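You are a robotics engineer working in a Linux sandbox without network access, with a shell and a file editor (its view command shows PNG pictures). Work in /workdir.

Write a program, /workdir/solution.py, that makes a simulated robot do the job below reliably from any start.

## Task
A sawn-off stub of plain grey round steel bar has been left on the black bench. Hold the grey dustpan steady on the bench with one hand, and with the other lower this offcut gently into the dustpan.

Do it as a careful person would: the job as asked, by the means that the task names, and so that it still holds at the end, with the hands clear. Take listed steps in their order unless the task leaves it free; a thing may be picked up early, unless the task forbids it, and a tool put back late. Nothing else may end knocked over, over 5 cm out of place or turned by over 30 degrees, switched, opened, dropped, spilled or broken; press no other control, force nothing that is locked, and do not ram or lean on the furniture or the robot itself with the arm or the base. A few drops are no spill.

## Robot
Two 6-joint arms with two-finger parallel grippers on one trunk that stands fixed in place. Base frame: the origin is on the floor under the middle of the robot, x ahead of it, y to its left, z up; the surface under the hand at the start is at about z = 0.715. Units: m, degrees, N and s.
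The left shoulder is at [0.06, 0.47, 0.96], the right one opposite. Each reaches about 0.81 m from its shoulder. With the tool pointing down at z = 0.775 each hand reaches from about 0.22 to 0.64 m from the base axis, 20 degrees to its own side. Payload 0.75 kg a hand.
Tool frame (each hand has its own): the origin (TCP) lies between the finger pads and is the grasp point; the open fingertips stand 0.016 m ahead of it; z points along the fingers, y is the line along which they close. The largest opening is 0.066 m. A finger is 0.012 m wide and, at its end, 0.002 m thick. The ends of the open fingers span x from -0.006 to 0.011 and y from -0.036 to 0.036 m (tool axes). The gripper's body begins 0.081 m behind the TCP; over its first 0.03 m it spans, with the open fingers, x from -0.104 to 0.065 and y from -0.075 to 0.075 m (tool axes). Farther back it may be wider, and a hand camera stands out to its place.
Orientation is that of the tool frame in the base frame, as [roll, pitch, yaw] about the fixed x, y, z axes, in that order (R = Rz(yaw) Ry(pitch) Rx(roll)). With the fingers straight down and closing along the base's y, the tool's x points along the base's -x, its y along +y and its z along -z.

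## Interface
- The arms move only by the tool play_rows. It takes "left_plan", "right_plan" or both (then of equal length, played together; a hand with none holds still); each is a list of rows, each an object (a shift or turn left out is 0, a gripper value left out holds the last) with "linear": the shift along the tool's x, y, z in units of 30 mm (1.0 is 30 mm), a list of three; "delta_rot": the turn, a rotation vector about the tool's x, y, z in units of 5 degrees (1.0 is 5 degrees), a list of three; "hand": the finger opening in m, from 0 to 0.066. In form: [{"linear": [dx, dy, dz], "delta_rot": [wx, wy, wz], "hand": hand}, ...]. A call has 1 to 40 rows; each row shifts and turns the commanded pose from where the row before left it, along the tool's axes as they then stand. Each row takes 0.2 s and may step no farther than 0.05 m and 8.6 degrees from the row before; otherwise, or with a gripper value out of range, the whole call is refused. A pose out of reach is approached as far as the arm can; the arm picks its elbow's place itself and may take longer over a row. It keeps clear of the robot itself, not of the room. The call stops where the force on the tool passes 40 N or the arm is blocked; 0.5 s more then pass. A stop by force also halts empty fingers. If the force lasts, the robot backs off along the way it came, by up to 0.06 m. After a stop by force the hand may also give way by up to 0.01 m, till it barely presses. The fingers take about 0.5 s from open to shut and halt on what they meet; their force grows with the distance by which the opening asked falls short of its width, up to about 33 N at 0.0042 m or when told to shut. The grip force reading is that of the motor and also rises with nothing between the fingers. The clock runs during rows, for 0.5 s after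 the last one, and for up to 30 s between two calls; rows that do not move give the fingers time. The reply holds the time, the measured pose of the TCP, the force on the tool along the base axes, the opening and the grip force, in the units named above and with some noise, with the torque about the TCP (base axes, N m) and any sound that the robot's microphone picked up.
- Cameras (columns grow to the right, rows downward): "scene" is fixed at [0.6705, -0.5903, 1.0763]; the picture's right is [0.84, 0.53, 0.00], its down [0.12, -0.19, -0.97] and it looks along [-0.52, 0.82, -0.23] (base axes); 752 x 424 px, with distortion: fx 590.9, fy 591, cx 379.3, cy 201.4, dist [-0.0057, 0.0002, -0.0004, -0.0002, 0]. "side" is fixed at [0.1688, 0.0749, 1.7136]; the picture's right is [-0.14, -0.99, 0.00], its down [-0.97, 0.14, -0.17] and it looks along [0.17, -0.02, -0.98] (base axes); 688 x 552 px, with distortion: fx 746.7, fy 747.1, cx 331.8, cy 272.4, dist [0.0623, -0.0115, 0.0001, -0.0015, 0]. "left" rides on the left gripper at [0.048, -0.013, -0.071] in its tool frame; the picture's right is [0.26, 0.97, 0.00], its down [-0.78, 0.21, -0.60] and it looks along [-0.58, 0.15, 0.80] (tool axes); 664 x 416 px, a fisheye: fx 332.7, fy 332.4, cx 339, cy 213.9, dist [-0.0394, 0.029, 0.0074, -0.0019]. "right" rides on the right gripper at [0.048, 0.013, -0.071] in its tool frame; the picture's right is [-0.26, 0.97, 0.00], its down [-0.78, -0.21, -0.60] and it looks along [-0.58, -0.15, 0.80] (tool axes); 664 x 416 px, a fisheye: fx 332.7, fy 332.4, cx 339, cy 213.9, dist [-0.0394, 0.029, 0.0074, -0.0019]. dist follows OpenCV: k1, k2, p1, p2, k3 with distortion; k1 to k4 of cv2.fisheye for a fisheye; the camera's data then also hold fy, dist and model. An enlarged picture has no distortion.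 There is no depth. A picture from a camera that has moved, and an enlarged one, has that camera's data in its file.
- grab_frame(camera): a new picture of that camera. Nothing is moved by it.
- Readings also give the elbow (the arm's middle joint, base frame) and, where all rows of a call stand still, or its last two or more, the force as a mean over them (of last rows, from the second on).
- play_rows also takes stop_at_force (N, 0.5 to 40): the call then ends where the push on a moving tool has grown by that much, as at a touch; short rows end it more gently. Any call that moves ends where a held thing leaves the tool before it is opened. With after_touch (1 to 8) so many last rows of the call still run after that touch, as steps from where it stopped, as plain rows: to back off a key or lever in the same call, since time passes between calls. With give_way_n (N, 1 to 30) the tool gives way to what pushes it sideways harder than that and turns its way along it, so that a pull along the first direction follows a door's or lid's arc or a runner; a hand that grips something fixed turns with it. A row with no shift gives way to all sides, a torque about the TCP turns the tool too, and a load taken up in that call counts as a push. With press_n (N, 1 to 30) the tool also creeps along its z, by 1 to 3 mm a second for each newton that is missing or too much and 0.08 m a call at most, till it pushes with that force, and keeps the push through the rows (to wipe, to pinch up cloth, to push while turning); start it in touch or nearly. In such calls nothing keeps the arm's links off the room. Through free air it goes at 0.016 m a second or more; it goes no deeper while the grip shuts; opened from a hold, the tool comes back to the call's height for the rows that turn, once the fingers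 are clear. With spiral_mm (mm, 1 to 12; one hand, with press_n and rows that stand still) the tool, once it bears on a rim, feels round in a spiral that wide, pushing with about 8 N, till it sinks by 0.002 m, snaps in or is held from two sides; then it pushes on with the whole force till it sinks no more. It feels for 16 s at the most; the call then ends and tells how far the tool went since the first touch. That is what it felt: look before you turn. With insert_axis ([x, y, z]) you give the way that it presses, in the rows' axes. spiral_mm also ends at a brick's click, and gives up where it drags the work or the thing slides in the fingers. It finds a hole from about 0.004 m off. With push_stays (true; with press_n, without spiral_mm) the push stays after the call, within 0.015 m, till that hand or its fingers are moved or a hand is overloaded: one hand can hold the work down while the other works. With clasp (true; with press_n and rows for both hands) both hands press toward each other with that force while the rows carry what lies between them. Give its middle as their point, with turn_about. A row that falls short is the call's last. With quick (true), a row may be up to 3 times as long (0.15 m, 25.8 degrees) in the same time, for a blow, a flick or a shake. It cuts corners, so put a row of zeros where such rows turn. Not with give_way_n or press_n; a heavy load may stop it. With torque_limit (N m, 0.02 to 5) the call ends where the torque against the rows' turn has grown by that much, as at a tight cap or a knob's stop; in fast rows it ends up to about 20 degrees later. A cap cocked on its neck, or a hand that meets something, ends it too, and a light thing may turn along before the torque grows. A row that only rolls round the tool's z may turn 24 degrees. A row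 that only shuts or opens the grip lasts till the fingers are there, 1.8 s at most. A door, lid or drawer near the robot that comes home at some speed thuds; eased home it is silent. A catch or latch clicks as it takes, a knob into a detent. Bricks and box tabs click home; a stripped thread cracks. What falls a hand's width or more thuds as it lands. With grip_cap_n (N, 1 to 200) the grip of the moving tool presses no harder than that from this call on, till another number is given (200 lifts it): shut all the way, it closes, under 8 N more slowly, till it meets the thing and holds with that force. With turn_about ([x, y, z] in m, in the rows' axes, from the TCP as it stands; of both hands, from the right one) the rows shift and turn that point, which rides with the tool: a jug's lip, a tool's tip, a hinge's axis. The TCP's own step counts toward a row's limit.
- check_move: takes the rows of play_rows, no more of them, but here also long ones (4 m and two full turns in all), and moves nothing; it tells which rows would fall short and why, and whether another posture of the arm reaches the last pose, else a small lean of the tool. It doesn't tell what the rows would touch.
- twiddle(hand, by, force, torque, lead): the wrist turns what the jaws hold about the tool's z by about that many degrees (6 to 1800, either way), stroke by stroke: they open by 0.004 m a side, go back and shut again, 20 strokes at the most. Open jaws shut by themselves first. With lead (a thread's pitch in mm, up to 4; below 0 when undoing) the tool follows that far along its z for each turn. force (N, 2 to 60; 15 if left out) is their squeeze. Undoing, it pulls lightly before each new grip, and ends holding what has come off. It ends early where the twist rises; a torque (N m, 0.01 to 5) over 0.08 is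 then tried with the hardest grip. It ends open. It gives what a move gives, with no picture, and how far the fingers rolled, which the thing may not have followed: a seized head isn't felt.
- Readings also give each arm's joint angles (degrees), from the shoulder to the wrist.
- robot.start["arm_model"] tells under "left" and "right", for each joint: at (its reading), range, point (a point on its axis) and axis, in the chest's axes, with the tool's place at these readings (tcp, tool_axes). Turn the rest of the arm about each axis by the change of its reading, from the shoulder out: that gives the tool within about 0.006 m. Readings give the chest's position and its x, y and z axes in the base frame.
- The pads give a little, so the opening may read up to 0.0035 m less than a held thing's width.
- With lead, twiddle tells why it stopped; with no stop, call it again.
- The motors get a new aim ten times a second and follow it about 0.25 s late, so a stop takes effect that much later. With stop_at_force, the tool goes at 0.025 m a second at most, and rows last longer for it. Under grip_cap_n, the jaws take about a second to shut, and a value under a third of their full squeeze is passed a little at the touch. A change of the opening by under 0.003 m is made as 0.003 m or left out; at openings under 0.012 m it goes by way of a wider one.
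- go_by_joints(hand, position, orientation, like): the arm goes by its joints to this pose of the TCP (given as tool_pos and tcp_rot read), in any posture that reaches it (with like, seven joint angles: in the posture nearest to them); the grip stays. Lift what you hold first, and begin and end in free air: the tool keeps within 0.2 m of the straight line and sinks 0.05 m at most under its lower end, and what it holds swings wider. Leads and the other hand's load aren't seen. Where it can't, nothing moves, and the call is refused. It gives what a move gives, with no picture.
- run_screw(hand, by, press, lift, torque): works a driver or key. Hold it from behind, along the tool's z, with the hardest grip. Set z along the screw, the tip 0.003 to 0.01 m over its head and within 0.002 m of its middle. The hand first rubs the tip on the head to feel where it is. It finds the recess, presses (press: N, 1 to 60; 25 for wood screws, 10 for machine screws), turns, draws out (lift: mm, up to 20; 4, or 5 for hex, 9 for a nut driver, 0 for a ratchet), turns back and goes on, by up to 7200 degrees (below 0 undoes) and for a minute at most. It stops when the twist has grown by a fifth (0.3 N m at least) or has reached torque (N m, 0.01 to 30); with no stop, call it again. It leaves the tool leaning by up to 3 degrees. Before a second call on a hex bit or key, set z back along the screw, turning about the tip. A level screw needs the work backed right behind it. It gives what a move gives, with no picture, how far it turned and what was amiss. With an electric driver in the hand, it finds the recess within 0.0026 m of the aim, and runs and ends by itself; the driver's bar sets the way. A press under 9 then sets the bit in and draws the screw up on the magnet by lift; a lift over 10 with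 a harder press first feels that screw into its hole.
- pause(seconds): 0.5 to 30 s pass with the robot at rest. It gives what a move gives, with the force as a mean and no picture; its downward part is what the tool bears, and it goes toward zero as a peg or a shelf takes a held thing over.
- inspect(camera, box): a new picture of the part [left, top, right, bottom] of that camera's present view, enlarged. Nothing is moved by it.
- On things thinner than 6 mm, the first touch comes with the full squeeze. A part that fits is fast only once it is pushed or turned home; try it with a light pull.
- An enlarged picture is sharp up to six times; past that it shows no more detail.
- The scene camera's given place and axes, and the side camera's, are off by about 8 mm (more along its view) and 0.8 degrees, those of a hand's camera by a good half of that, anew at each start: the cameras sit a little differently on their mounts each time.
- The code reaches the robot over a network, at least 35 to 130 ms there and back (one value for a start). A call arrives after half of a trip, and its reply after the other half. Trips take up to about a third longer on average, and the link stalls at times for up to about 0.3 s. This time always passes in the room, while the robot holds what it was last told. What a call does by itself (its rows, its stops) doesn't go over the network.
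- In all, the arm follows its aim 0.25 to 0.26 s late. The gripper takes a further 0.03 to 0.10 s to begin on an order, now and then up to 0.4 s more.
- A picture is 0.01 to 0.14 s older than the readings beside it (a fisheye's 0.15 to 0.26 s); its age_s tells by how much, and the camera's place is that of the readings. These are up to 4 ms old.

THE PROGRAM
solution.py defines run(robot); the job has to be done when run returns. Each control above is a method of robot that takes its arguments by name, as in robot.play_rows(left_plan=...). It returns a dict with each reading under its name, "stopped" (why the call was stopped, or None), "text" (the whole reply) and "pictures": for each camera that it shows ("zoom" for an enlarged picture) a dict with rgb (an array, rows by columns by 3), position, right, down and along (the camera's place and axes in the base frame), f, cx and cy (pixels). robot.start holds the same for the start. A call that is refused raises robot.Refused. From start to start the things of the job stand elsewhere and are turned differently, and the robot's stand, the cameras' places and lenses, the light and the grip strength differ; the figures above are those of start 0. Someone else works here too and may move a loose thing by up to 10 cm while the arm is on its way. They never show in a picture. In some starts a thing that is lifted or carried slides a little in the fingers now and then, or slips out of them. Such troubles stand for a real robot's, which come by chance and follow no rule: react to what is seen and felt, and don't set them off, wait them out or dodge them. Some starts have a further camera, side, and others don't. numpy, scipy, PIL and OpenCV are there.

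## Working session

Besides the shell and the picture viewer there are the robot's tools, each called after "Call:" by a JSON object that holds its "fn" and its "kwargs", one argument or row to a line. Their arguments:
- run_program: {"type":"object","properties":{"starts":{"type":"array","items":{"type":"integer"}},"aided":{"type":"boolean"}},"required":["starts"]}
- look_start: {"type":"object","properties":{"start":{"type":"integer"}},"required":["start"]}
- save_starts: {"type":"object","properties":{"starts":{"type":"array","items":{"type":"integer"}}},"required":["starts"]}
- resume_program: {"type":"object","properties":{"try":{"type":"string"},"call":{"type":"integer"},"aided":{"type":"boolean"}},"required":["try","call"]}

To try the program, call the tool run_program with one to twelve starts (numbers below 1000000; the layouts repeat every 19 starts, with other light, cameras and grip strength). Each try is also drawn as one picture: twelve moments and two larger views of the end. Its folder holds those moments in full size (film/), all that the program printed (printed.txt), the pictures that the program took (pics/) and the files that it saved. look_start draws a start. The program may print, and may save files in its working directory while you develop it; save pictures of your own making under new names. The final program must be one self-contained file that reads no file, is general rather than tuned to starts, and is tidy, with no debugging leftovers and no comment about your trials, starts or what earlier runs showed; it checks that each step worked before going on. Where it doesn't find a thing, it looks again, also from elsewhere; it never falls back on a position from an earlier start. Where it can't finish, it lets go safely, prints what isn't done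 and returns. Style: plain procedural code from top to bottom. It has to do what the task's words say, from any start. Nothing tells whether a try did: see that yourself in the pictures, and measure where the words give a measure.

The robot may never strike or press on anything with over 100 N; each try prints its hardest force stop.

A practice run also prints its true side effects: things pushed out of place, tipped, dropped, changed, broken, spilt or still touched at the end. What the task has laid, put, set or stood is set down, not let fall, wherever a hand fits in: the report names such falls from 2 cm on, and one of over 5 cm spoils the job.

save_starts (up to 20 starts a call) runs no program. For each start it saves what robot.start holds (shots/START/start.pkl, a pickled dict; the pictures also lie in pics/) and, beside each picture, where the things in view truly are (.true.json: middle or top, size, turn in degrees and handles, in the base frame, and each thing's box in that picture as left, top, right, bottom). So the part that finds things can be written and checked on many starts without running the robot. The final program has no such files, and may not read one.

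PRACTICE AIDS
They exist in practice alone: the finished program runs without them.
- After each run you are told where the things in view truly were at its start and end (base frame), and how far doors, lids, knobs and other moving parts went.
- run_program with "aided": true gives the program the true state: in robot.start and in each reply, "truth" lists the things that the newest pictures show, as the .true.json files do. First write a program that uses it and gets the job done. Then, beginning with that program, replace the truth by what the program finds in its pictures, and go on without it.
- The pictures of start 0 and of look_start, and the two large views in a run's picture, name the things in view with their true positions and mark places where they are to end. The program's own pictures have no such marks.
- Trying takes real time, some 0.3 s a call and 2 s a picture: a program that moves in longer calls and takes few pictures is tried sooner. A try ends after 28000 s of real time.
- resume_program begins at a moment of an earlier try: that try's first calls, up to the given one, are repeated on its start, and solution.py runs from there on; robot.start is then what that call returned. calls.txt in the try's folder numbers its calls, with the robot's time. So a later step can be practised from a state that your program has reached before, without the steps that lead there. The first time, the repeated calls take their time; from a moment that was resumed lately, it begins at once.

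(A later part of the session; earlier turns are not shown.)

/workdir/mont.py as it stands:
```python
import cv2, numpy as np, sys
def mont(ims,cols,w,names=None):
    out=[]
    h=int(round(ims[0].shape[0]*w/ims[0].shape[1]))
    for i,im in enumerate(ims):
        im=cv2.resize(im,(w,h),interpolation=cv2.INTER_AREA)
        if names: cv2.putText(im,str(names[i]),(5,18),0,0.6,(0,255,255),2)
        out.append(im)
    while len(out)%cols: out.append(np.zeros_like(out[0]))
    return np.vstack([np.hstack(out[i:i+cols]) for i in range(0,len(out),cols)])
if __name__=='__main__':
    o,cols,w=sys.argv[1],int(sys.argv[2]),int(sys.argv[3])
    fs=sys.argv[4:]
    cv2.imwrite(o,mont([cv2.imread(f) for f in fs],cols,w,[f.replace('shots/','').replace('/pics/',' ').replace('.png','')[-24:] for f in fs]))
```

Call:
{"fn": "run_program", "kwargs": {
  "starts": [42,51,53,58,50,47,48,44],
  "aided": true
}}

```text
start 42: the program ran to its end; ended at 128 s after 70 calls; force stops 0; side effects: none; picture: runs/014_start42/film.png
truly, at the start (base frame, m): dustpan middle [0.352, 0.231, 0.747], turned 176.0 degrees; steel blank middle [0.261, -0.244, 0.745], turned 40.0 degrees; flanged bushing middle [0.464, -0.094, 0.732], turned -90.0 degrees; flanged bushing middle [0.464, -0.145, 0.732], turned -50.0 degrees; pocket tray middle [0.439, -0.17, 0.723], turned -90.0 degrees; flanged bushing middle [0.464, -0.195, 0.732], turned -10.0 degrees; marker pen middle [0.569, -0.16, 0.724], turned -82.0 degrees; hex key middle [0.629, -0.18, 0.717], turned -102.0 degrees; drip mat middle [0.705, 0.492, 0.718], its own corners [[0.649, 0.612, 0.72], [0.651, 0.371, 0.718], [0.762, 0.374, 0.718], [0.757, 0.612, 0.72]], 98% lying open; flanged bushing middle [0.806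, 0.424, 0.8], turned -9.0 degrees; flanged bushing middle [0.801, 0.459, 0.783], turned -100.0 degrees; flanged bushing middle [0.8, 0.394, 0.788], turned 64.0 degrees; flanged bushing middle [0.805, 0.317, 0.799], turned -71.0 degrees
truly, at the end (base frame, m): dustpan middle [0.353, 0.23, 0.747], turned 177.0 degrees; steel blank middle [0.295, 0.174, 0.749], turned -13.0 degrees; pocket tray middle [0.439, -0.17, 0.723], turned -90.0 degrees; flanged bushing middle [0.464, -0.195, 0.732], turned -10.0 degrees; flanged bushing middle [0.464, -0.145, 0.732], turned -50.0 degrees; flanged bushing middle [0.464, -0.094, 0.732], turned -90.0 degrees; bench scale tare button middle [0.408, -0.465, 0.734], slid to -0.0 (shut 0.0, open 0.002); bench scale middle [0.494, -0.41, 0.724], turned -90.0 degrees; marker pen middle [0.569, -0.16, 0.724], turned -82.0 degrees
truly, parts that move: bench scale tare button slides from 0 (shut) to 2 (open) mm: -0 at the start, -0 to -0 on the way, -0 at the end
Done: the offcut was lowered into the dustpan and is seen there.

start 51: the program ran to its end; ended at 134 s after 74 calls; force stops 0; side effects: none; picture: runs/014_start51/film.png
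truly, at the start (base frame, m): dustpan middle [0.355, -0.087, 0.747], turned 128.0 degrees; steel blank middle [0.215, -0.281, 0.745], turned -153.0 degrees; flanged bushing middle [0.217, -0.421, 0.732], turned -135.0 degrees; flanged bushing middle [0.181, -0.457, 0.732], turned -95.0 degrees; pocket tray middle [0.146, -0.457, 0.723], turned -135.0 degrees; flanged bushing middle [0.146, -0.493, 0.732], turned -55.0 degrees; marker pen middle [0.245, -0.542, 0.724], turned -127.0 degrees
truly, at the end (base frame, m): dustpan middle [0.356, -0.086, 0.747], turned 128.0 degrees; steel blank middle [0.312, -0.086, 0.749], turned 140.0 degrees; flanged bushing middle [0.217, -0.421, 0.732], turned -135.0 degrees; flanged bushing middle [0.181, -0.457, 0.732], turned -95.0 degrees; pocket tray middle [0.146, -0.457, 0.723], turned -135.0 degrees; flanged bushing middle [0.146, -0.493, 0.732], turned -55.0 degrees
Done: the offcut was lowered into the dustpan and is seen there.

start 53: the program ran to its end; ended at 124 s after 72 calls; force stops 0; side effects: none; picture: runs/014_start53/film.png
truly, at the start (base frame, m): dustpan middle [0.42, 0.08, 0.747], turned 80.0 degrees; steel blank middle [0.392, -0.174, 0.745], turned 33.0 degrees; flanged bushing middle [0.517, -0.194, 0.732], turned -90.0 degrees; flanged bushing middle [0.517, -0.245, 0.732], turned -50.0 degrees; pocket tray middle [0.492, -0.27, 0.723], turned -90.0 degrees; flanged bushing middle [0.517, -0.295, 0.732], turned -10.0 degrees; marker pen middle [0.622, -0.26, 0.724], turned -82.0 degrees
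truly, at the end (base frame, m): dustpan middle [0.418, 0.08, 0.747], turned 80.0 degrees; steel blank middle [0.4, 0.096, 0.748], turned 25.0 degrees; pocket tray middle [0.492, -0.27, 0.723], turned -90.0 degrees; flanged bushing middle [0.517, -0.194, 0.732], turned -90.0 degrees; flanged bushing middle [0.517, -0.245, 0.732], turned -50.0 degrees; flanged bushing middle [0.517, -0.295, 0.732], turned -10.0 degrees
Done: the offcut was lowered into the dustpan and is seen there.

start 58: the program ran to its end; ended at 170 s after 91 calls; force stops 0; side effects: none; picture: runs/014_start58/film.png
truly, at the start (base frame, m): dustpan middle [0.355, 0.111, 0.747], turned 72.0 degrees; steel blank middle [0.276, -0.168, 0.745], turned 171.0 degrees; flanged bushing middle [0.545, -0.133, 0.732], turned -90.0 degrees; flanged bushing middle [0.545, -0.184, 0.732], turned -50.0 degrees; pocket tray middle [0.52, -0.209, 0.723], turned -90.0 degrees; flanged bushing middle [0.545, -0.234, 0.732], turned -10.0 degrees; marker pen middle [0.65, -0.199, 0.724], turned -82.0 degrees
truly, at the end (base frame, m): dustpan middle [0.354, 0.111, 0.747], turned 72.0 degrees; steel blank middle [0.364, 0.125, 0.749], turned 97.0 degrees; pocket tray middle [0.52, -0.209, 0.723], turned -90.0 degrees; flanged bushing middle [0.545, -0.184, 0.732], turned -50.0 degrees; flanged bushing middle [0.545, -0.234, 0.732], turned -10.0 degrees; flanged bushing middle [0.545, -0.133, 0.732], turned -90.0 degrees
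A move was stopped in row 8 (right hand): the held thing left the tool
Setback: the offcut was not lowered into the dustpan.
Done: the offcut was lowered into the dustpan and is seen there.

start 50: the program ran to its end; ended at 128 s after 76 calls; force stops 0; side effects: none; picture: runs/014_start50/film.png
truly, at the start (base frame, m): dustpan middle [0.302, 0.17, 0.747], turned 137.0 degrees; steel blank middle [0.257, -0.167, 0.745], turned 64.0 degrees; flanged bushing middle [0.418, -0.144, 0.732], turned -90.0 degrees; flanged bushing middle [0.418, -0.195, 0.732], turned -50.0 degrees; pocket tray middle [0.393, -0.22, 0.723], turned -90.0 degrees; flanged bushing middle [0.418, -0.245, 0.732], turned -10.0 degrees; marker pen middle [0.523, -0.21, 0.724], turned -82.0 degrees; hex key middle [0.583, -0.23, 0.717], turned -102.0 degrees; flanged bushing middle [0.756, 0.374, 0.8], turned -9.0 degrees; drip mat middle [0.655, 0.442, 0.718], its own corners [[0.599, 0.562, 0.72], [0.601, 0.321, 0.718], [0.712, 0.324, 0.718], [0.707, 0.562, 0.72]], 98% lying open
truly, at the end (base frame, m): dustpan middle [0.303, 0.171, 0.747], turned 136.0 degrees; steel blank middle [0.259, 0.16, 0.749], turned 39.0 degrees; pocket tray middle [0.393, -0.22, 0.723], turned -90.0 degrees; flanged bushing middle [0.418, -0.195, 0.732], turned -50.0 degrees; flanged bushing middle [0.418, -0.245, 0.732], turned -10.0 degrees; flanged bushing middle [0.418, -0.144, 0.732], turned -90.0 degrees; marker pen middle [0.523, -0.21, 0.724], turned -82.0 degrees; bench scale middle [0.448, -0.46, 0.724], turned -90.0 degrees; hex key middle [0.583, -0.23, 0.717], turned -102.0 degrees
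truly, parts that move: bench scale tare button slides from 0 (shut) to 2 (open) mm: -0 at the start, -0 to -0 on the way, -0 at the end
Done: the offcut was lowered into the dustpan and is seen there.

start 47: the program ran to its end; ended at 141 s after 81 calls; force stops 0; side effects: none; picture: runs/014_start47/film.png
truly, at the start (base frame, m): dustpan middle [0.41, 0.216, 0.747], turned -97.0 degrees; steel blank middle [0.307, -0.156, 0.745], turned 56.0 degrees; flanged bushing middle [0.491, -0.094, 0.732], turned -90.0 degrees; flanged bushing middle [0.491, -0.145, 0.732], turned -50.0 degrees; pocket tray middle [0.466, -0.17, 0.723], turned -90.0 degrees; flanged bushing middle [0.491, -0.195, 0.732], turned -10.0 degrees; marker pen middle [0.596, -0.16, 0.724], turned -82.0 degrees; hex key middle [0.656, -0.18, 0.717], turned -102.0 degrees
truly, at the end (base frame, m): dustpan middle [0.409, 0.216, 0.747], turned -97.0 degrees; steel blank middle [0.346, 0.153, 0.749], turned 6.0 degrees; pocket tray middle [0.466, -0.17, 0.723], turned -90.0 degrees; flanged bushing middle [0.491, -0.195, 0.732], turned -10.0 degrees; flanged bushing middle [0.491, -0.145, 0.732], turned -50.0 degrees; flanged bushing middle [0.491, -0.094, 0.732], turned -90.0 degrees; bench scale tare button middle [0.435, -0.465, 0.734], slid to -0.0 (shut 0.0, open 0.002); bench scale middle [0.521, -0.41, 0.724], turned -90.0 degrees
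truly, parts that move: bench scale tare button slides from 0 (shut) to 2 (open) mm: -0 at the start, -0 to -0 on the way, -0 at the end
Setback: the offcut was not gripped.
Done: the offcut was lowered into the dustpan and is seen there.

start 48: the program ran to its end; ended at 179 s after 100 calls; force stops 0; side effects: none; picture: runs/014_start48/film.png
truly, at the start (base frame, m): dustpan middle [0.382, 0.123, 0.747], turned 112.0 degrees; steel blank middle [0.307, -0.176, 0.745], turned 81.0 degrees; flanged bushing middle [0.479, -0.144, 0.732], turned -90.0 degrees; flanged bushing middle [0.479, -0.195, 0.732], turned -50.0 degrees; pocket tray middle [0.454, -0.22, 0.723], turned -90.0 degrees; flanged bushing middle [0.479, -0.245, 0.732], turned -10.0 degrees; marker pen middle [0.584, -0.21, 0.724], turned -82.0 degrees; flanged bushing middle [0.805, 0.267, 0.799], turned -71.0 degrees; drip mat middle [0.705, 0.442, 0.718], its own corners [[0.649, 0.562, 0.72], [0.651, 0.321, 0.718], [0.762, 0.324, 0.718], [0.757, 0.562, 0.72]], 98% lying open; hex key middle [0.644, -0.23, 0.717], turned -102.0 degrees; flanged bushing middle [0.805, 0.296, 0.778], turned 136.0 degrees; flanged bushing middle [0.8, 0.344, 0.788], turned 64.0 degrees; flanged bushing middle [0.804, 0.258, 0.773], turned -163.0 degrees; flanged bushing middle [0.806, 0.374, 0.8], turned -9.0 degrees; flanged bushing middle [0.804, 0.214, 0.773], turned -4.0 degrees
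truly, at the end (base frame, m): dustpan middle [0.38, 0.124, 0.747], turned 112.0 degrees; steel blank middle [0.312, 0.139, 0.749], turned 92.0 degrees; pocket tray middle [0.454, -0.22, 0.723], turned -90.0 degrees; flanged bushing middle [0.479, -0.195, 0.732], turned -50.0 degrees; flanged bushing middle [0.479, -0.245, 0.732], turned -10.0 degrees; flanged bushing middle [0.479, -0.144, 0.732], turned -90.0 degrees
truly, parts that move: bench scale tare button slides from 0 (shut) to 2 (open) mm: -0 at the start, -0 to -0 on the way, -0 at the end
A move was stopped in row 11 (right hand): the held thing left the tool
Setback: the offcut was not lowered into the dustpan.
Setback: the offcut was not gripped.
Done: the offcut was lowered into the dustpan and is seen there.

start 44: the program ran to its end; ended at 150 s after 82 calls; force stops 0; side effects: none; picture: runs/014_start44/film.png
truly, at the start (base frame, m): dustpan middle [0.333, 0.083, 0.747], turned 68.0 degrees; steel blank middle [0.249, -0.179, 0.745], turned -58.0 degrees; flanged bushing middle [0.545, -0.179, 0.732], turned -90.0 degrees; flanged bushing middle [0.545, -0.23, 0.732], turned -50.0 degrees; pocket tray middle [0.52, -0.255, 0.723], turned -90.0 degrees; flanged bushing middle [0.545, -0.28, 0.732], turned -10.0 degrees
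truly, at the end (base frame, m): dustpan middle [0.332, 0.084, 0.747], turned 68.0 degrees; steel blank middle [0.351, 0.088, 0.748], turned -81.0 degrees; pocket tray middle [0.52, -0.255, 0.723], turned -90.0 degrees; flanged bushing middle [0.545, -0.179, 0.732], turned -90.0 degrees; flanged bushing middle [0.545, -0.23, 0.732], turned -50.0 degrees; flanged bushing middle [0.545, -0.28, 0.732], turned -10.0 degrees
truly, parts that move: bench scale tare button slides from 0 (shut) to 2 (open) mm: -0 at the start, -0 to -0 on the way, -0 at the end
Setback: the offcut was not gripped.
Done: the offcut was lowered into the dustpan and is seen there.
```

```bash
cd /workdir/dev; python3 brief.py '014_*'; export OMP_NUM_THREADS=1; Q=1 python3 replay.py 014_start58 | grep -v "^[0-9]* find_pan" | cut -c1-150 | sed -n 1,45p
```

```text
014_start42  pan dz0 t0 [ 1. -1.  1.] bar zmax 42 tmax 4 end [55. 59.] 0 l25.2/11N r44.4/28N
014_start44  pan dz0 t0 [-1.  1.  0.] bar zmax 75 tmax 2 end [ 11. -16.] 0 l2.8/13N r44.0/29N
014_start47  pan dz0 t0 [-1.  0.  0.] bar zmax 40 tmax 2 end [ 70. -55.] 1 l21.8/11N r44.0/22N
014_start48  pan dz0 t0 [-2.  1.  0.] bar zmax 91 tmax 3 end [39. 57.] 0 l2.8/13N r44.1/31N [45  the held thing left the tool] r44.4/31N
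014_start50  pan dz0 t0 [ 1.  1. -1.] bar zmax 67 tmax 2 end [24. 38.] 0 l2.9/11N r43.9/22N
014_start51  pan dz0 t0 [1. 1. 0.] bar zmax 69 tmax 1 end [27. 35.] 0 l3.0/14N r44.4/33N
014_start53  pan dz0 t0 [-2.  0.  0.] bar zmax 65 tmax 2 end [13. 21.] 0 l2.9/11N r44.5/22N
014_start58  pan dz0 t0 [-1.  0.  0.] bar zmax 66 tmax 2 end [16. -5.] 0 l2.7/13N r44.5/32N [42  the held thing left the tool] r44.5/32N
10 find_bar True 1.1s 279,-170,745 0.0,0.0,1.0 barE 3.3,-2.1,-0.3 tilt 0 foot 0 si 0.92/1.00/0 ri 0.81/1.00/0 le 0.80/1.00/0 sc 0.59/1.00/0 other 0.00
10 SURVEY True t 16.8
10 plan 4.3s cost 2.81 right hold 55,121,24,0,-30,0 pick 100,32,0 spot 10,0,40 73,32,0
25 fingers left (0.0, 12.0) 0.0027 12.8
25 HOLD_PAN True t 49.7
29 find_bar True 0.7s 279,-171,745 0.0,0.0,1.0 barE 3.1,-2.8,-0.2 tilt 0 foot 0 si 0.92/1.00/0 ri 0.79/1.00/0 other 0.30
29 SURVEY True t 51.7
29 plan 0.8s cost 2.81 right hold 55,121,24,0,-30,0 pick 100,32,0 spot 10,-0,40 73,32,0
35   obs pan right 0.00 m0.28 s0.33 c0 d 0.1,-0.0,0.0 panE 2.2,-1.7,0.7 hand -0.1,-0.0,-0.1
41 fingers right (0.0,) 0.0445 31.9
41 PICK_BAR True t 75.1
42 PRINT A move was stopped in row 8 (right hand): the held thing left the tool
42 CARRY_BAR None t 77.6
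42 CARRY_BAR None t 77.6
43 fingers right (0.066,) 0.0659 0.0
44 PRINT Setback: the offcut was not lowered into the dustpan.
48 find_bar True 0.7s 282,-171,745 0.0,0.0,1.0 barE 2.7,-1.6,-0.2 tilt 0 foot 0 si 0.92/1.00/0 ri 0.81/1.00/0 ri 0.80/1.00/4 other 0.00
48 SURVEY True t 88.3
48 plan 0.8s cost 3.04 right hold 55,121,24,0,-30,0 pick 150,32,0 spot 10,-0,40 73,32,0
55   obs pan right 0.00 m0.09 s0.04 c0 d 0.0,0.0,0.0 panE 2.2,-0.7,0.7 hand -0.0,-0.0,-0.0
56 fingers right (0.0,) 0.0445 31.5
56 PICK_BAR True t 108.5
58  load None 6.5,0.1,5.9 lean 1.6,1.3 foot 23.0 inpan -296,-11 barE 6.6,0.3,-0.2 tilt 2 foot 23
60  load None 7.1,0.1,7.5 lean 1.2,-0.1 foot 39.4 inpan -231,-98 barE 3.4,2.0,-1.2 tilt 1 foot 41
62   obs pan right 0.00 m0.05 s0.02 c0 d -0.0,-0.1,0.0 panE 1.9,-0.6,0.7 hand 0.5,-0.5,-0.6
62  load None 6.7,-0.1,7.2 lean 1.5,1.1 foot 30.0 inpan -166,-121 barE 3.7,2.5,-0.3 tilt 1 foot 31
64  load None 7.5,-0.4,8.2 lean 1.5,1.0 foot 64.3 inpan -60,-73 barE 3.1,1.3,-1.1 tilt 1 foot 66
66  load None 8.2,-0.5,8.6 lean 1.0,0.6 foot 54.0 inpan 12,-6 barE 2.7,1.3,-0.6 tilt 0 foot 55
66 CARRY_BAR None t 127.0
81 LOWER_BAR True t 148.2
82 fingers right (0.066,) 0.0659 0.0
84 fingers left (0.066,) 0.0659 0.2
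91 find_bar True 1.0s 366,124,749 0.0,0.0,1.0 barE 1.5,-0.7,-0.4 tilt 0 foot 3 sc 0.82/1.00/0 ri 0.67/1.00/1 si 0.71/1.00/0 le 0.78/0.53/0 other 0.00
91 SURVEY True t 168.9
91 PRINT Done: the offcut was lowered into the dustpan and is seen there.
```

View /workdir/runs/014_start58/film.png

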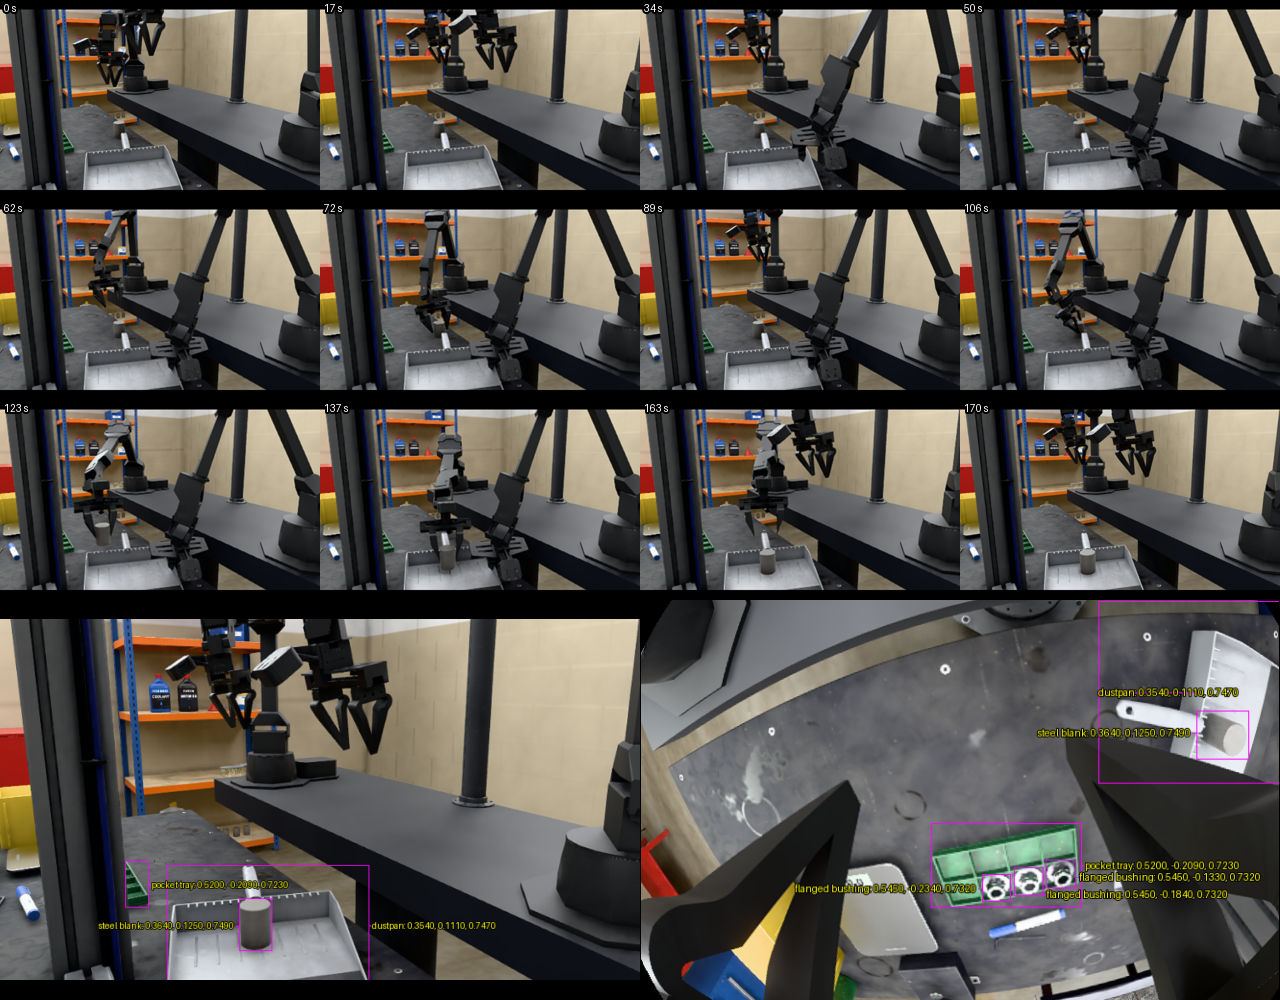

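```bash
cd /workdir/dev; export OMP_NUM_THREADS=1; Q=1 LO=40 HI=92 python3 replay.py 014_start48 | grep -v "^[0-9]* find_pan" | cut -c1-150
```

```text
42 fingers right (0.0,) 0.0441 31.1
42 PICK_BAR True t 72.6
44   obs pan right 0.00 m0.00 s0.00 c0 d 0.0,0.0,0.0 panE -0.2,-1.0,-0.6 hand 0.0,0.0,0.0
44  load None 6.6,-0.3,10.7 lean 0.9,0.8 foot 34.0 inpan -245,182 barE -0.7,4.7,-0.5 tilt 1 foot 35
45 PRINT A move was stopped in row 11 (right hand): the held thing left the tool
45 CARRY_BAR None t 78.8
45 CARRY_BAR None t 78.8
46 fingers right (0.066,) 0.0658 0.1
47 PRINT Setback: the offcut was not lowered into the dustpan.
51 find_bar True 0.9s 316,-84,745 0.0,-0.0,1.0 barE -0.4,-1.1,-0.1 tilt 0 foot 0 sc 0.92/1.00/0 si 0.77/1.00/0 other 0.00
51 SURVEY True t 89.2
51 plan 0.7s cost 2.31 right hold 55,-121,24,0,-15,0 pick 100,32,0 spot 40,60,40 72,32,0
55   obs bar right 0.00 m0.12 s1.00 c1 d 3.1,-0.5,0.1 barE -0.6,-81.3,-0.6 tilt 0 foot 0 hand -0.3,0.2,-0.4
55 PICK_BAR False t 101.8
56 PRINT Setback: the offcut was not gripped.
60 find_bar True 1.0s 317,-3,745 -0.0,-0.0,1.0 barE 0.7,-2.2,-0.1 tilt 0 foot 0 si 0.80/1.00/0 sc 0.78/1.00/0 ri 0.86/0.55/0 other 0.00
60 SURVEY True t 110.5
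60 plan 0.8s cost 2.32 right hold 55,-121,24,0,-15,0 pick 90,32,0 spot 40,60,40 73,32,0
66   obs pan right 0.00 m0.44 s0.11 c0 d 0.0,0.0,0.0 panE 0.7,-1.6,-0.4 hand 0.0,0.0,-0.1
68 fingers right (0.0,) 0.0444 30.9
68 PICK_BAR True t 128.3
70   obs pan right 0.00 m0.31 s0.08 c0 d 0.0,0.0,0.0 panE 0.7,-1.6,0.5 hand -1.6,-1.5,-2.2
70  load None 7.8,-0.3,8.5 lean 1.7,2.2 foot 6.4 inpan -95,115 barE 1.0,0.9,-0.6 tilt 2 foot 7
72   obs pan right 0.00 m0.39 s0.25 c0 d 0.0,0.0,0.0 panE 0.7,-1.6,0.5 hand -0.5,0.1,-0.1
72  load None 7.8,-0.4,8.5 lean 1.9,2.5 foot 57.6 inpan -96,116 barE 1.5,0.6,-1.2 tilt 3 foot 58
74  load None 7.2,-0.7,8.9 lean -0.4,-0.4 foot 90.4 inpan -1,77 barE 0.8,1.1,-1.4 tilt 2 foot 91
76  load None 7.6,-0.6,9.5 lean 0.4,-0.6 foot 38.8 inpan 38,58 barE 1.4,-0.1,-0.9 tilt 1 foot 40
76 CARRY_BAR None t 140.5
90 LOWER_BAR True t 158.3
91 fingers right (0.066,) 0.0655 0.0
```

View /workdir/v/b.jpg

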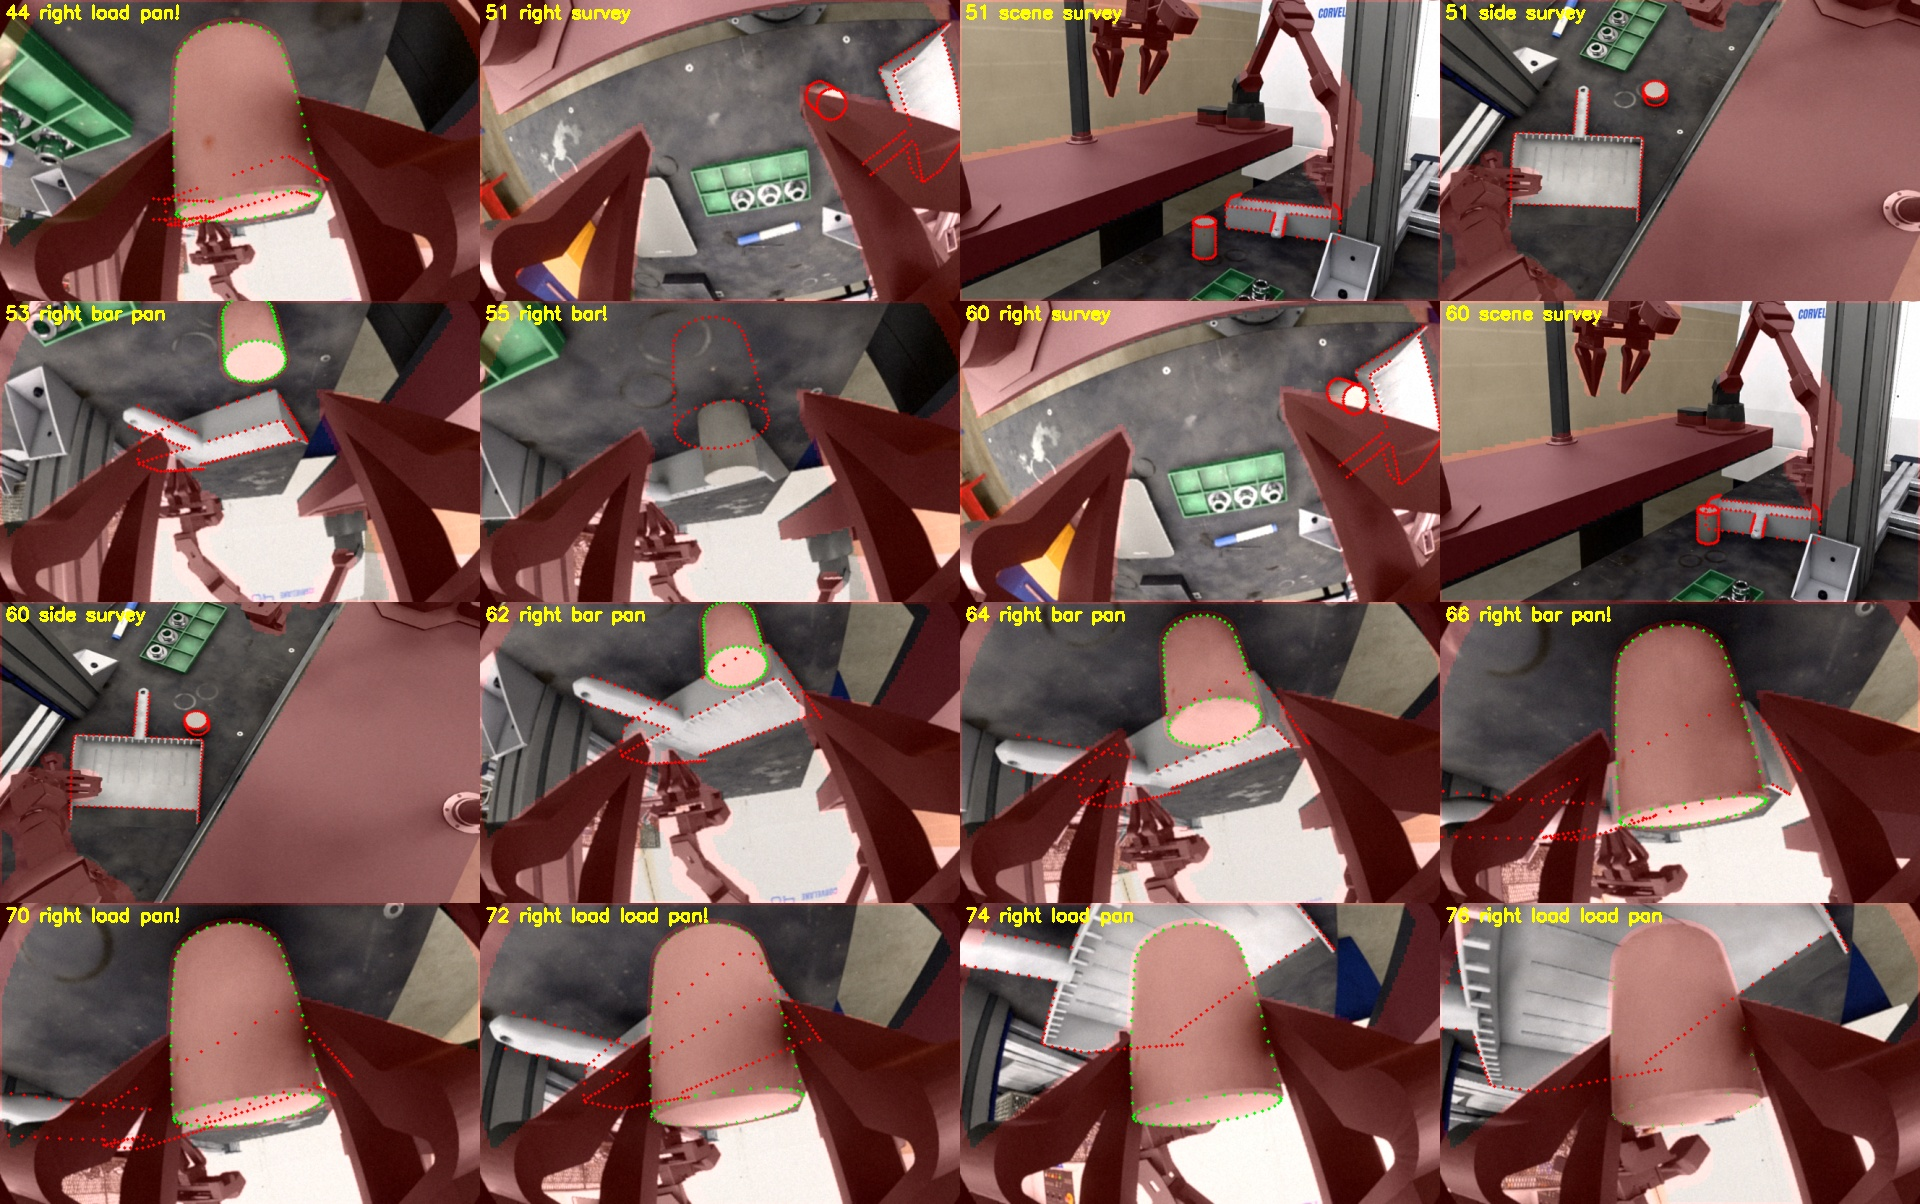

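Call:
{"fn": "run_program", "kwargs": {
  "starts": [57,40,41,43,45,46,49,52,54,55,56],
  "aided": true
}}

```text
start 57: the program ran to its end; ended at 127 s after 73 calls; force stops 0; side effects: none; picture: runs/015_start57/film.png
truly, at the start (base frame, m): dustpan middle [0.353, 0.185, 0.747], turned -43.0 degrees; steel blank middle [0.346, -0.089, 0.745], turned -3.0 degrees; flanged bushing middle [0.484, -0.144, 0.732], turned -90.0 degrees; flanged bushing middle [0.484, -0.195, 0.732], turned -50.0 degrees; pocket tray middle [0.459, -0.22, 0.723], turned -90.0 degrees; flanged bushing middle [0.484, -0.245, 0.732], turned -10.0 degrees; marker pen middle [0.589, -0.21, 0.724], turned -82.0 degrees; hex key middle [0.649, -0.23, 0.717], turned -102.0 degrees
truly, at the end (base frame, m): dustpan middle [0.351, 0.184, 0.747], turned -44.0 degrees; steel blank middle [0.362, 0.094, 0.749], turned -34.0 degrees; pocket tray middle [0.459, -0.22, 0.723], turned -90.0 degrees; flanged bushing middle [0.484, -0.195, 0.732], turned -50.0 degrees; flanged bushing middle [0.484, -0.245, 0.732], turned -10.0 degrees; flanged bushing middle [0.484, -0.144, 0.732], turned -90.0 degrees
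truly, parts that move: bench scale tare button slides from 0 (shut) to 2 (open) mm: -0 at the start, -0 to -0 on the way, -0 at the end
Setback: the offcut was not gripped.
Done: the offcut was lowered into the dustpan and is seen there.

start 40: the program ran to its end; ended at 187 s after 103 calls; force stops 0; side effects: none; picture: runs/015_start40/film.png
truly, at the start (base frame, m): dustpan middle [0.377, 0.148, 0.747], turned -164.0 degrees; steel blank middle [0.261, -0.292, 0.745], turned 109.0 degrees; flanged bushing middle [0.465, -0.144, 0.732], turned -90.0 degrees; flanged bushing middle [0.465, -0.195, 0.732], turned -50.0 degrees; pocket tray middle [0.44, -0.22, 0.723], turned -90.0 degrees; flanged bushing middle [0.465, -0.245, 0.732], turned -10.0 degrees; marker pen middle [0.57, -0.21, 0.724], turned -82.0 degrees; hex key middle [0.63, -0.23, 0.717], turned -102.0 degrees
truly, at the end (base frame, m): dustpan middle [0.378, 0.147, 0.747], turned -164.0 degrees; steel blank middle [0.342, 0.074, 0.749], turned 44.0 degrees; pocket tray middle [0.44, -0.22, 0.723], turned -90.0 degrees; flanged bushing middle [0.465, -0.195, 0.732], turned -50.0 degrees; flanged bushing middle [0.465, -0.144, 0.732], turned -90.0 degrees; flanged bushing middle [0.465, -0.245, 0.732], turned -10.0 degrees; marker pen middle [0.57, -0.21, 0.724], turned -82.0 degrees
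truly, parts that move: bench scale tare button slides from 0 (shut) to 2 (open) mm: -0 at the start, -0 to -0 on the way, -0 at the end
A move was stopped in row 11 (right hand): the held thing left the tool
Setback: the offcut was not lowered into the dustpan.
A move was stopped in row 10 (right hand): the held thing left the tool
Setback: the offcut was not lowered into the dustpan.
Done: the offcut was lowered into the dustpan and is seen there.

start 41: the program ran to its end; ended at 179 s after 108 calls; force stops 0; side effects: none; picture: runs/015_start41/film.png
truly, at the start (base frame, m): dustpan middle [0.35, 0.123, 0.747], turned -143.0 degrees; steel blank middle [0.3, -0.229, 0.745], turned 78.0 degrees; flanged bushing middle [0.511, -0.144, 0.732], turned -90.0 degrees; flanged bushing middle [0.511, -0.195, 0.732], turned -50.0 degrees; pocket tray middle [0.486, -0.22, 0.723], turned -90.0 degrees; flanged bushing middle [0.511, -0.245, 0.732], turned -10.0 degrees; marker pen middle [0.616, -0.21, 0.724], turned -82.0 degrees
truly, at the end (base frame, m): dustpan middle [0.351, 0.122, 0.747], turned -143.0 degrees; steel blank middle [0.318, 0.05, 0.742], turned 126.0 degrees; pocket tray middle [0.486, -0.22, 0.723], turned -90.0 degrees; flanged bushing middle [0.511, -0.195, 0.732], turned -50.0 degrees; flanged bushing middle [0.511, -0.245, 0.732], turned -10.0 degrees; flanged bushing middle [0.511, -0.144, 0.732], turned -90.0 degrees
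truly, parts that move: bench scale tare button slides from 0 (shut) to 2 (open) mm: -0 at the start, -0 to -0 on the way, -0 at the end
Setback: the offcut was not lowered into the dustpan.
A move was stopped in row 12 (right hand): the held thing left the tool
Setback: the offcut was not lowered into the dustpan.
Done: the offcut was lowered into the dustpan and is seen there.

start 43: the program ran to its end; ended at 121 s after 69 calls; force stops 2, the hardest at 40 N; side effects: none; picture: runs/015_start43/film.png
truly, at the start (base frame, m): dustpan middle [0.318, 0.07, 0.747], turned 93.0 degrees; steel blank middle [0.327, -0.28, 0.745], turned -118.0 degrees; flanged bushing middle [0.545, -0.177, 0.732], turned -90.0 degrees; flanged bushing middle [0.545, -0.228, 0.732], turned -50.0 degrees; pocket tray middle [0.52, -0.253, 0.723], turned -90.0 degrees; flanged bushing middle [0.545, -0.278, 0.732], turned -10.0 degrees
truly, at the end (base frame, m): dustpan middle [0.321, 0.071, 0.747], turned 93.0 degrees; steel blank middle [0.301, 0.078, 0.748], turned -140.0 degrees; pocket tray middle [0.52, -0.253, 0.723], turned -90.0 degrees; flanged bushing middle [0.545, -0.177, 0.732], turned -90.0 degrees; flanged bushing middle [0.545, -0.228, 0.732], turned -50.0 degrees; flanged bushing middle [0.545, -0.278, 0.732], turned -10.0 degrees
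truly, parts that move: bench scale tare button slides from 0 (shut) to 2 (open) mm: -0 at the start, -0 to -0 on the way, -0 at the end; gauge lifting lever turns from 0 (shut) to 60 (open) degrees: 0 at the start, 0 to 0 on the way, 0 at the end
A move was stopped in row 8 (right hand): the force on the tool passed its limit at 40 N (the readings are from after the stop)
A move was stopped in row 3 (right hand): the force on the tool passed its limit at 40 N (the readings are from after the stop)
Done: the offcut was lowered into the dustpan and is seen there.

start 45: the program ran to its end; ended at 125 s after 76 calls; force stops 0; side effects: none; picture: runs/015_start45/film.png
truly, at the start (base frame, m): dustpan middle [0.374, 0.157, 0.747], turned -85.0 degrees; steel blank middle [0.339, -0.281, 0.745], turned 60.0 degrees; flanged bushing middle [0.53, -0.144, 0.732], turned -90.0 degrees; pocket tray middle [0.505, -0.22, 0.723], turned -90.0 degrees; flanged bushing middle [0.53, -0.195, 0.732], turned -50.0 degrees
truly, at the end (base frame, m): dustpan middle [0.373, 0.157, 0.747], turned -84.0 degrees; steel blank middle [0.359, 0.099, 0.749], turned 36.0 degrees; pocket tray middle [0.505, -0.22, 0.723], turned -90.0 degrees; flanged bushing middle [0.53, -0.195, 0.732], turned -50.0 degrees; flanged bushing middle [0.53, -0.144, 0.732], turned -90.0 degrees; flanged bushing middle [0.53, -0.245, 0.732], turned -10.0 degrees
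truly, parts that move: bench scale tare button slides from 0 (shut) to 2 (open) mm: -0 at the start, -0 to -0 on the way, -0 at the end; gauge lifting lever turns from 0 (shut) to 60 (open) degrees: 0 at the start, 0 to 0 on the way, 0 at the end; gauge power button slides from 0 (shut) to 3 (open) mm: -0 at the start, -0 to -0 on the way, -0 at the end
Done: the offcut was lowered into the dustpan and is seen there.

start 46: the program ran to its end; ended at 142 s after 79 calls; force stops 0; side effects: none; picture: runs/015_start46/film.png
truly, at the start (base frame, m): dustpan middle [0.366, 0.185, 0.747], turned -68.0 degrees; steel blank middle [0.232, -0.153, 0.745], turned 79.0 degrees; flanged bushing middle [0.465, -0.194, 0.732], turned -90.0 degrees; flanged bushing middle [0.465, -0.245, 0.732], turned -50.0 degrees; pocket tray middle [0.44, -0.27, 0.723], turned -90.0 degrees; flanged bushing middle [0.465, -0.295, 0.732], turned -10.0 degrees; drip mat middle [0.705, 0.392, 0.718], its own corners [[0.649, 0.512, 0.72], [0.651, 0.271, 0.718], [0.762, 0.274, 0.718], [0.757, 0.512, 0.72]], 98% lying open; marker pen middle [0.57, -0.26, 0.724], turned -82.0 degrees; flanged bushing middle [0.801, 0.359, 0.783], turned -100.0 degrees; flanged bushing middle [0.806, 0.324, 0.8], turned -9.0 degrees; flanged bushing middle [0.8, 0.294, 0.788], turned 64.0 degrees; flanged bushing middle [0.803, 0.427, 0.784], turned -46.0 degrees; flanged bushing middle [0.8, 0.461, 0.791], turned 144.0 degrees; flanged bushing middle [0.813, 0.386, 0.778], turned -104.0 degrees; flanged bushing middle [0.81, 0.331, 0.773], turned 23.0 degrees; flanged bushing middle [0.805, 0.217, 0.799], turned -71.0 degrees
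truly, at the end (base frame, m): dustpan middle [0.367, 0.185, 0.747], turned -68.0 degrees; steel blank middle [0.349, 0.122, 0.749], turned 53.0 degrees; pocket tray middle [0.44, -0.27, 0.723], turned -90.0 degrees; flanged bushing middle [0.465, -0.194, 0.732], turned -90.0 degrees; flanged bushing middle [0.465, -0.245, 0.732], turned -50.0 degrees; flanged bushing middle [0.465, -0.295, 0.732], turned -10.0 degrees; marker pen middle [0.57, -0.26, 0.724], turned -82.0 degrees
Setback: the offcut was not gripped.
Done: the offcut was lowered into the dustpan and is seen there.

start 49: the program ran to its end; ended at 140 s after 85 calls; force stops 0; side effects: none; picture: runs/015_start49/film.png
truly, at the start (base frame, m): dustpan middle [0.368, 0.14, 0.747], turned 152.0 degrees; steel blank middle [0.267, -0.193, 0.745], turned 72.0 degrees; flanged bushing middle [0.499, -0.194, 0.732], turned -90.0 degrees; flanged bushing middle [0.499, -0.245, 0.732], turned -50.0 degrees; pocket tray middle [0.474, -0.27, 0.723], turned -90.0 degrees; flanged bushing middle [0.499, -0.295, 0.732], turned -10.0 degrees; drip mat middle [0.705, 0.392, 0.718], its own corners [[0.649, 0.512, 0.72], [0.651, 0.271, 0.718], [0.762, 0.274, 0.718], [0.757, 0.512, 0.72]], 98% lying open; marker pen middle [0.604, -0.26, 0.724], turned -82.0 degrees; flanged bushing middle [0.806, 0.324, 0.8], turned -9.0 degrees; flanged bushing middle [0.805, 0.217, 0.799], turned -71.0 degrees
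truly, at the end (base frame, m): dustpan middle [0.367, 0.138, 0.747], turned 153.0 degrees; steel blank middle [0.306, 0.106, 0.749], turned 14.0 degrees; pocket tray middle [0.474, -0.27, 0.723], turned -90.0 degrees; flanged bushing middle [0.499, -0.194, 0.732], turned -90.0 degrees; flanged bushing middle [0.499, -0.245, 0.732], turned -50.0 degrees; flanged bushing middle [0.499, -0.295, 0.732], turned -10.0 degrees
truly, parts that move: bench scale tare button slides from 0 (shut) to 2 (open) mm: -0 at the start, -0 to -0 on the way, -0 at the end
Done: the offcut was lowered into the dustpan and is seen there.

start 52: the program ran to its end; ended at 121 s after 78 calls; force stops 0; side effects: none; picture: runs/015_start52/film.png
truly, at the start (base frame, m): dustpan middle [0.349, 0.178, 0.747], turned -141.0 degrees; steel blank middle [0.321, -0.234, 0.745], turned 170.0 degrees; flanged bushing middle [0.511, -0.194, 0.732], turned -90.0 degrees; flanged bushing middle [0.511, -0.245, 0.732], turned -50.0 degrees
truly, at the end (base frame, m): dustpan middle [0.352, 0.176, 0.747], turned -142.0 degrees; steel blank middle [0.337, 0.108, 0.749], turned 149.0 degrees; pocket tray middle [0.486, -0.27, 0.723], turned -90.0 degrees; flanged bushing middle [0.511, -0.194, 0.732], turned -90.0 degrees; flanged bushing middle [0.511, -0.245, 0.732], turned -50.0 degrees; flanged bushing middle [0.511, -0.295, 0.732], turned -10.0 degrees
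Done: the offcut was lowered into the dustpan and is seen there.

start 54: the program ran to its end; ended at 126 s after 75 calls; force stops 0; side effects: none; picture: runs/015_start54/film.png
truly, at the start (base frame, m): dustpan middle [0.341, 0.153, 0.747], turned -76.0 degrees; steel blank middle [0.295, -0.241, 0.745], turned 76.0 degrees; pocket tray middle [0.465, -0.17, 0.723], turned -90.0 degrees; flanged bushing middle [0.49, -0.094, 0.732], turned -90.0 degrees; flanged bushing middle [0.49, -0.145, 0.732], turned -50.0 degrees; flanged bushing middle [0.49, -0.195, 0.732], turned -10.0 degrees; marker pen middle [0.595, -0.16, 0.724], turned -82.0 degrees; hex key middle [0.655, -0.18, 0.717], turned -102.0 degrees; bench scale middle [0.52, -0.41, 0.724], turned -90.0 degrees; bench scale tare button middle [0.434, -0.465, 0.734], slid to -0.0 (shut 0.0, open 0.002)
truly, at the end (base frame, m): dustpan middle [0.342, 0.153, 0.747], turned -76.0 degrees; steel blank middle [0.318, 0.092, 0.749], turned 39.0 degrees; pocket tray middle [0.465, -0.17, 0.723], turned -90.0 degrees; flanged bushing middle [0.49, -0.195, 0.732], turned -10.0 degrees; flanged bushing middle [0.49, -0.145, 0.732], turned -50.0 degrees; flanged bushing middle [0.49, -0.094, 0.732], turned -90.0 degrees
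truly, parts that move: bench scale tare button slides from 0 (shut) to 2 (open) mm: -0 at the start, -0 to -0 on the way, -0 at the end
Done: the offcut was lowered into the dustpan and is seen there.

start 55: the program ran to its end; ended at 116 s after 69 calls; force stops 0; side effects: none; picture: runs/015_start55/film.png
truly, at the start (base frame, m): dustpan middle [0.369, 0.173, 0.747], turned -99.0 degrees; steel blank middle [0.229, -0.195, 0.745], turned -36.0 degrees; flanged bushing middle [0.489, -0.144, 0.732], turned -90.0 degrees; flanged bushing middle [0.489, -0.195, 0.732], turned -50.0 degrees; pocket tray middle [0.464, -0.22, 0.723], turned -90.0 degrees; flanged bushing middle [0.489, -0.245, 0.732], turned -10.0 degrees; marker pen middle [0.594, -0.21, 0.724], turned -82.0 degrees; hex key middle [0.654, -0.23, 0.717], turned -102.0 degrees
truly, at the end (base frame, m): dustpan middle [0.365, 0.174, 0.747], turned -98.0 degrees; steel blank middle [0.34, 0.108, 0.749], turned -105.0 degrees; pocket tray middle [0.464, -0.22, 0.723], turned -90.0 degrees; flanged bushing middle [0.489, -0.195, 0.732], turned -50.0 degrees; flanged bushing middle [0.489, -0.245, 0.732], turned -10.0 degrees; flanged bushing middle [0.489, -0.144, 0.732], turned -90.0 degrees
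truly, parts that move: bench scale tare button slides from 0 (shut) to 2 (open) mm: -0 at the start, -0 to -0 on the way, -0 at the end
Done: the offcut was lowered into the dustpan and is seen there.

start 56: the program ran to its end; ended at 152 s after 89 calls; force stops 0; side effects: none; picture: runs/015_start56/film.png
truly, at the start (base frame, m): dustpan middle [0.445, 0.081, 0.747], turned 131.0 degrees; steel blank middle [0.273, -0.311, 0.745], turned -99.0 degrees; flanged bushing middle [0.549, -0.194, 0.732], turned -90.0 degrees
truly, at the end (base frame, m): dustpan middle [0.443, 0.079, 0.747], turned 130.0 degrees; steel blank middle [0.372, 0.075, 0.749], turned -119.0 degrees; pocket tray middle [0.524, -0.27, 0.723], turned -90.0 degrees; flanged bushing middle [0.549, -0.194, 0.732], turned -90.0 degrees; flanged bushing middle [0.549, -0.245, 0.732], turned -50.0 degrees; flanged bushing middle [0.549, -0.295, 0.732], turned -10.0 degrees
truly, parts that move: bench scale tare button slides from 0 (shut) to 2 (open) mm: -0 at the start, -0 to -0 on the way, -0 at the end
Setback: the offcut was not gripped.
Done: the offcut was lowered into the dustpan and is seen there.
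```

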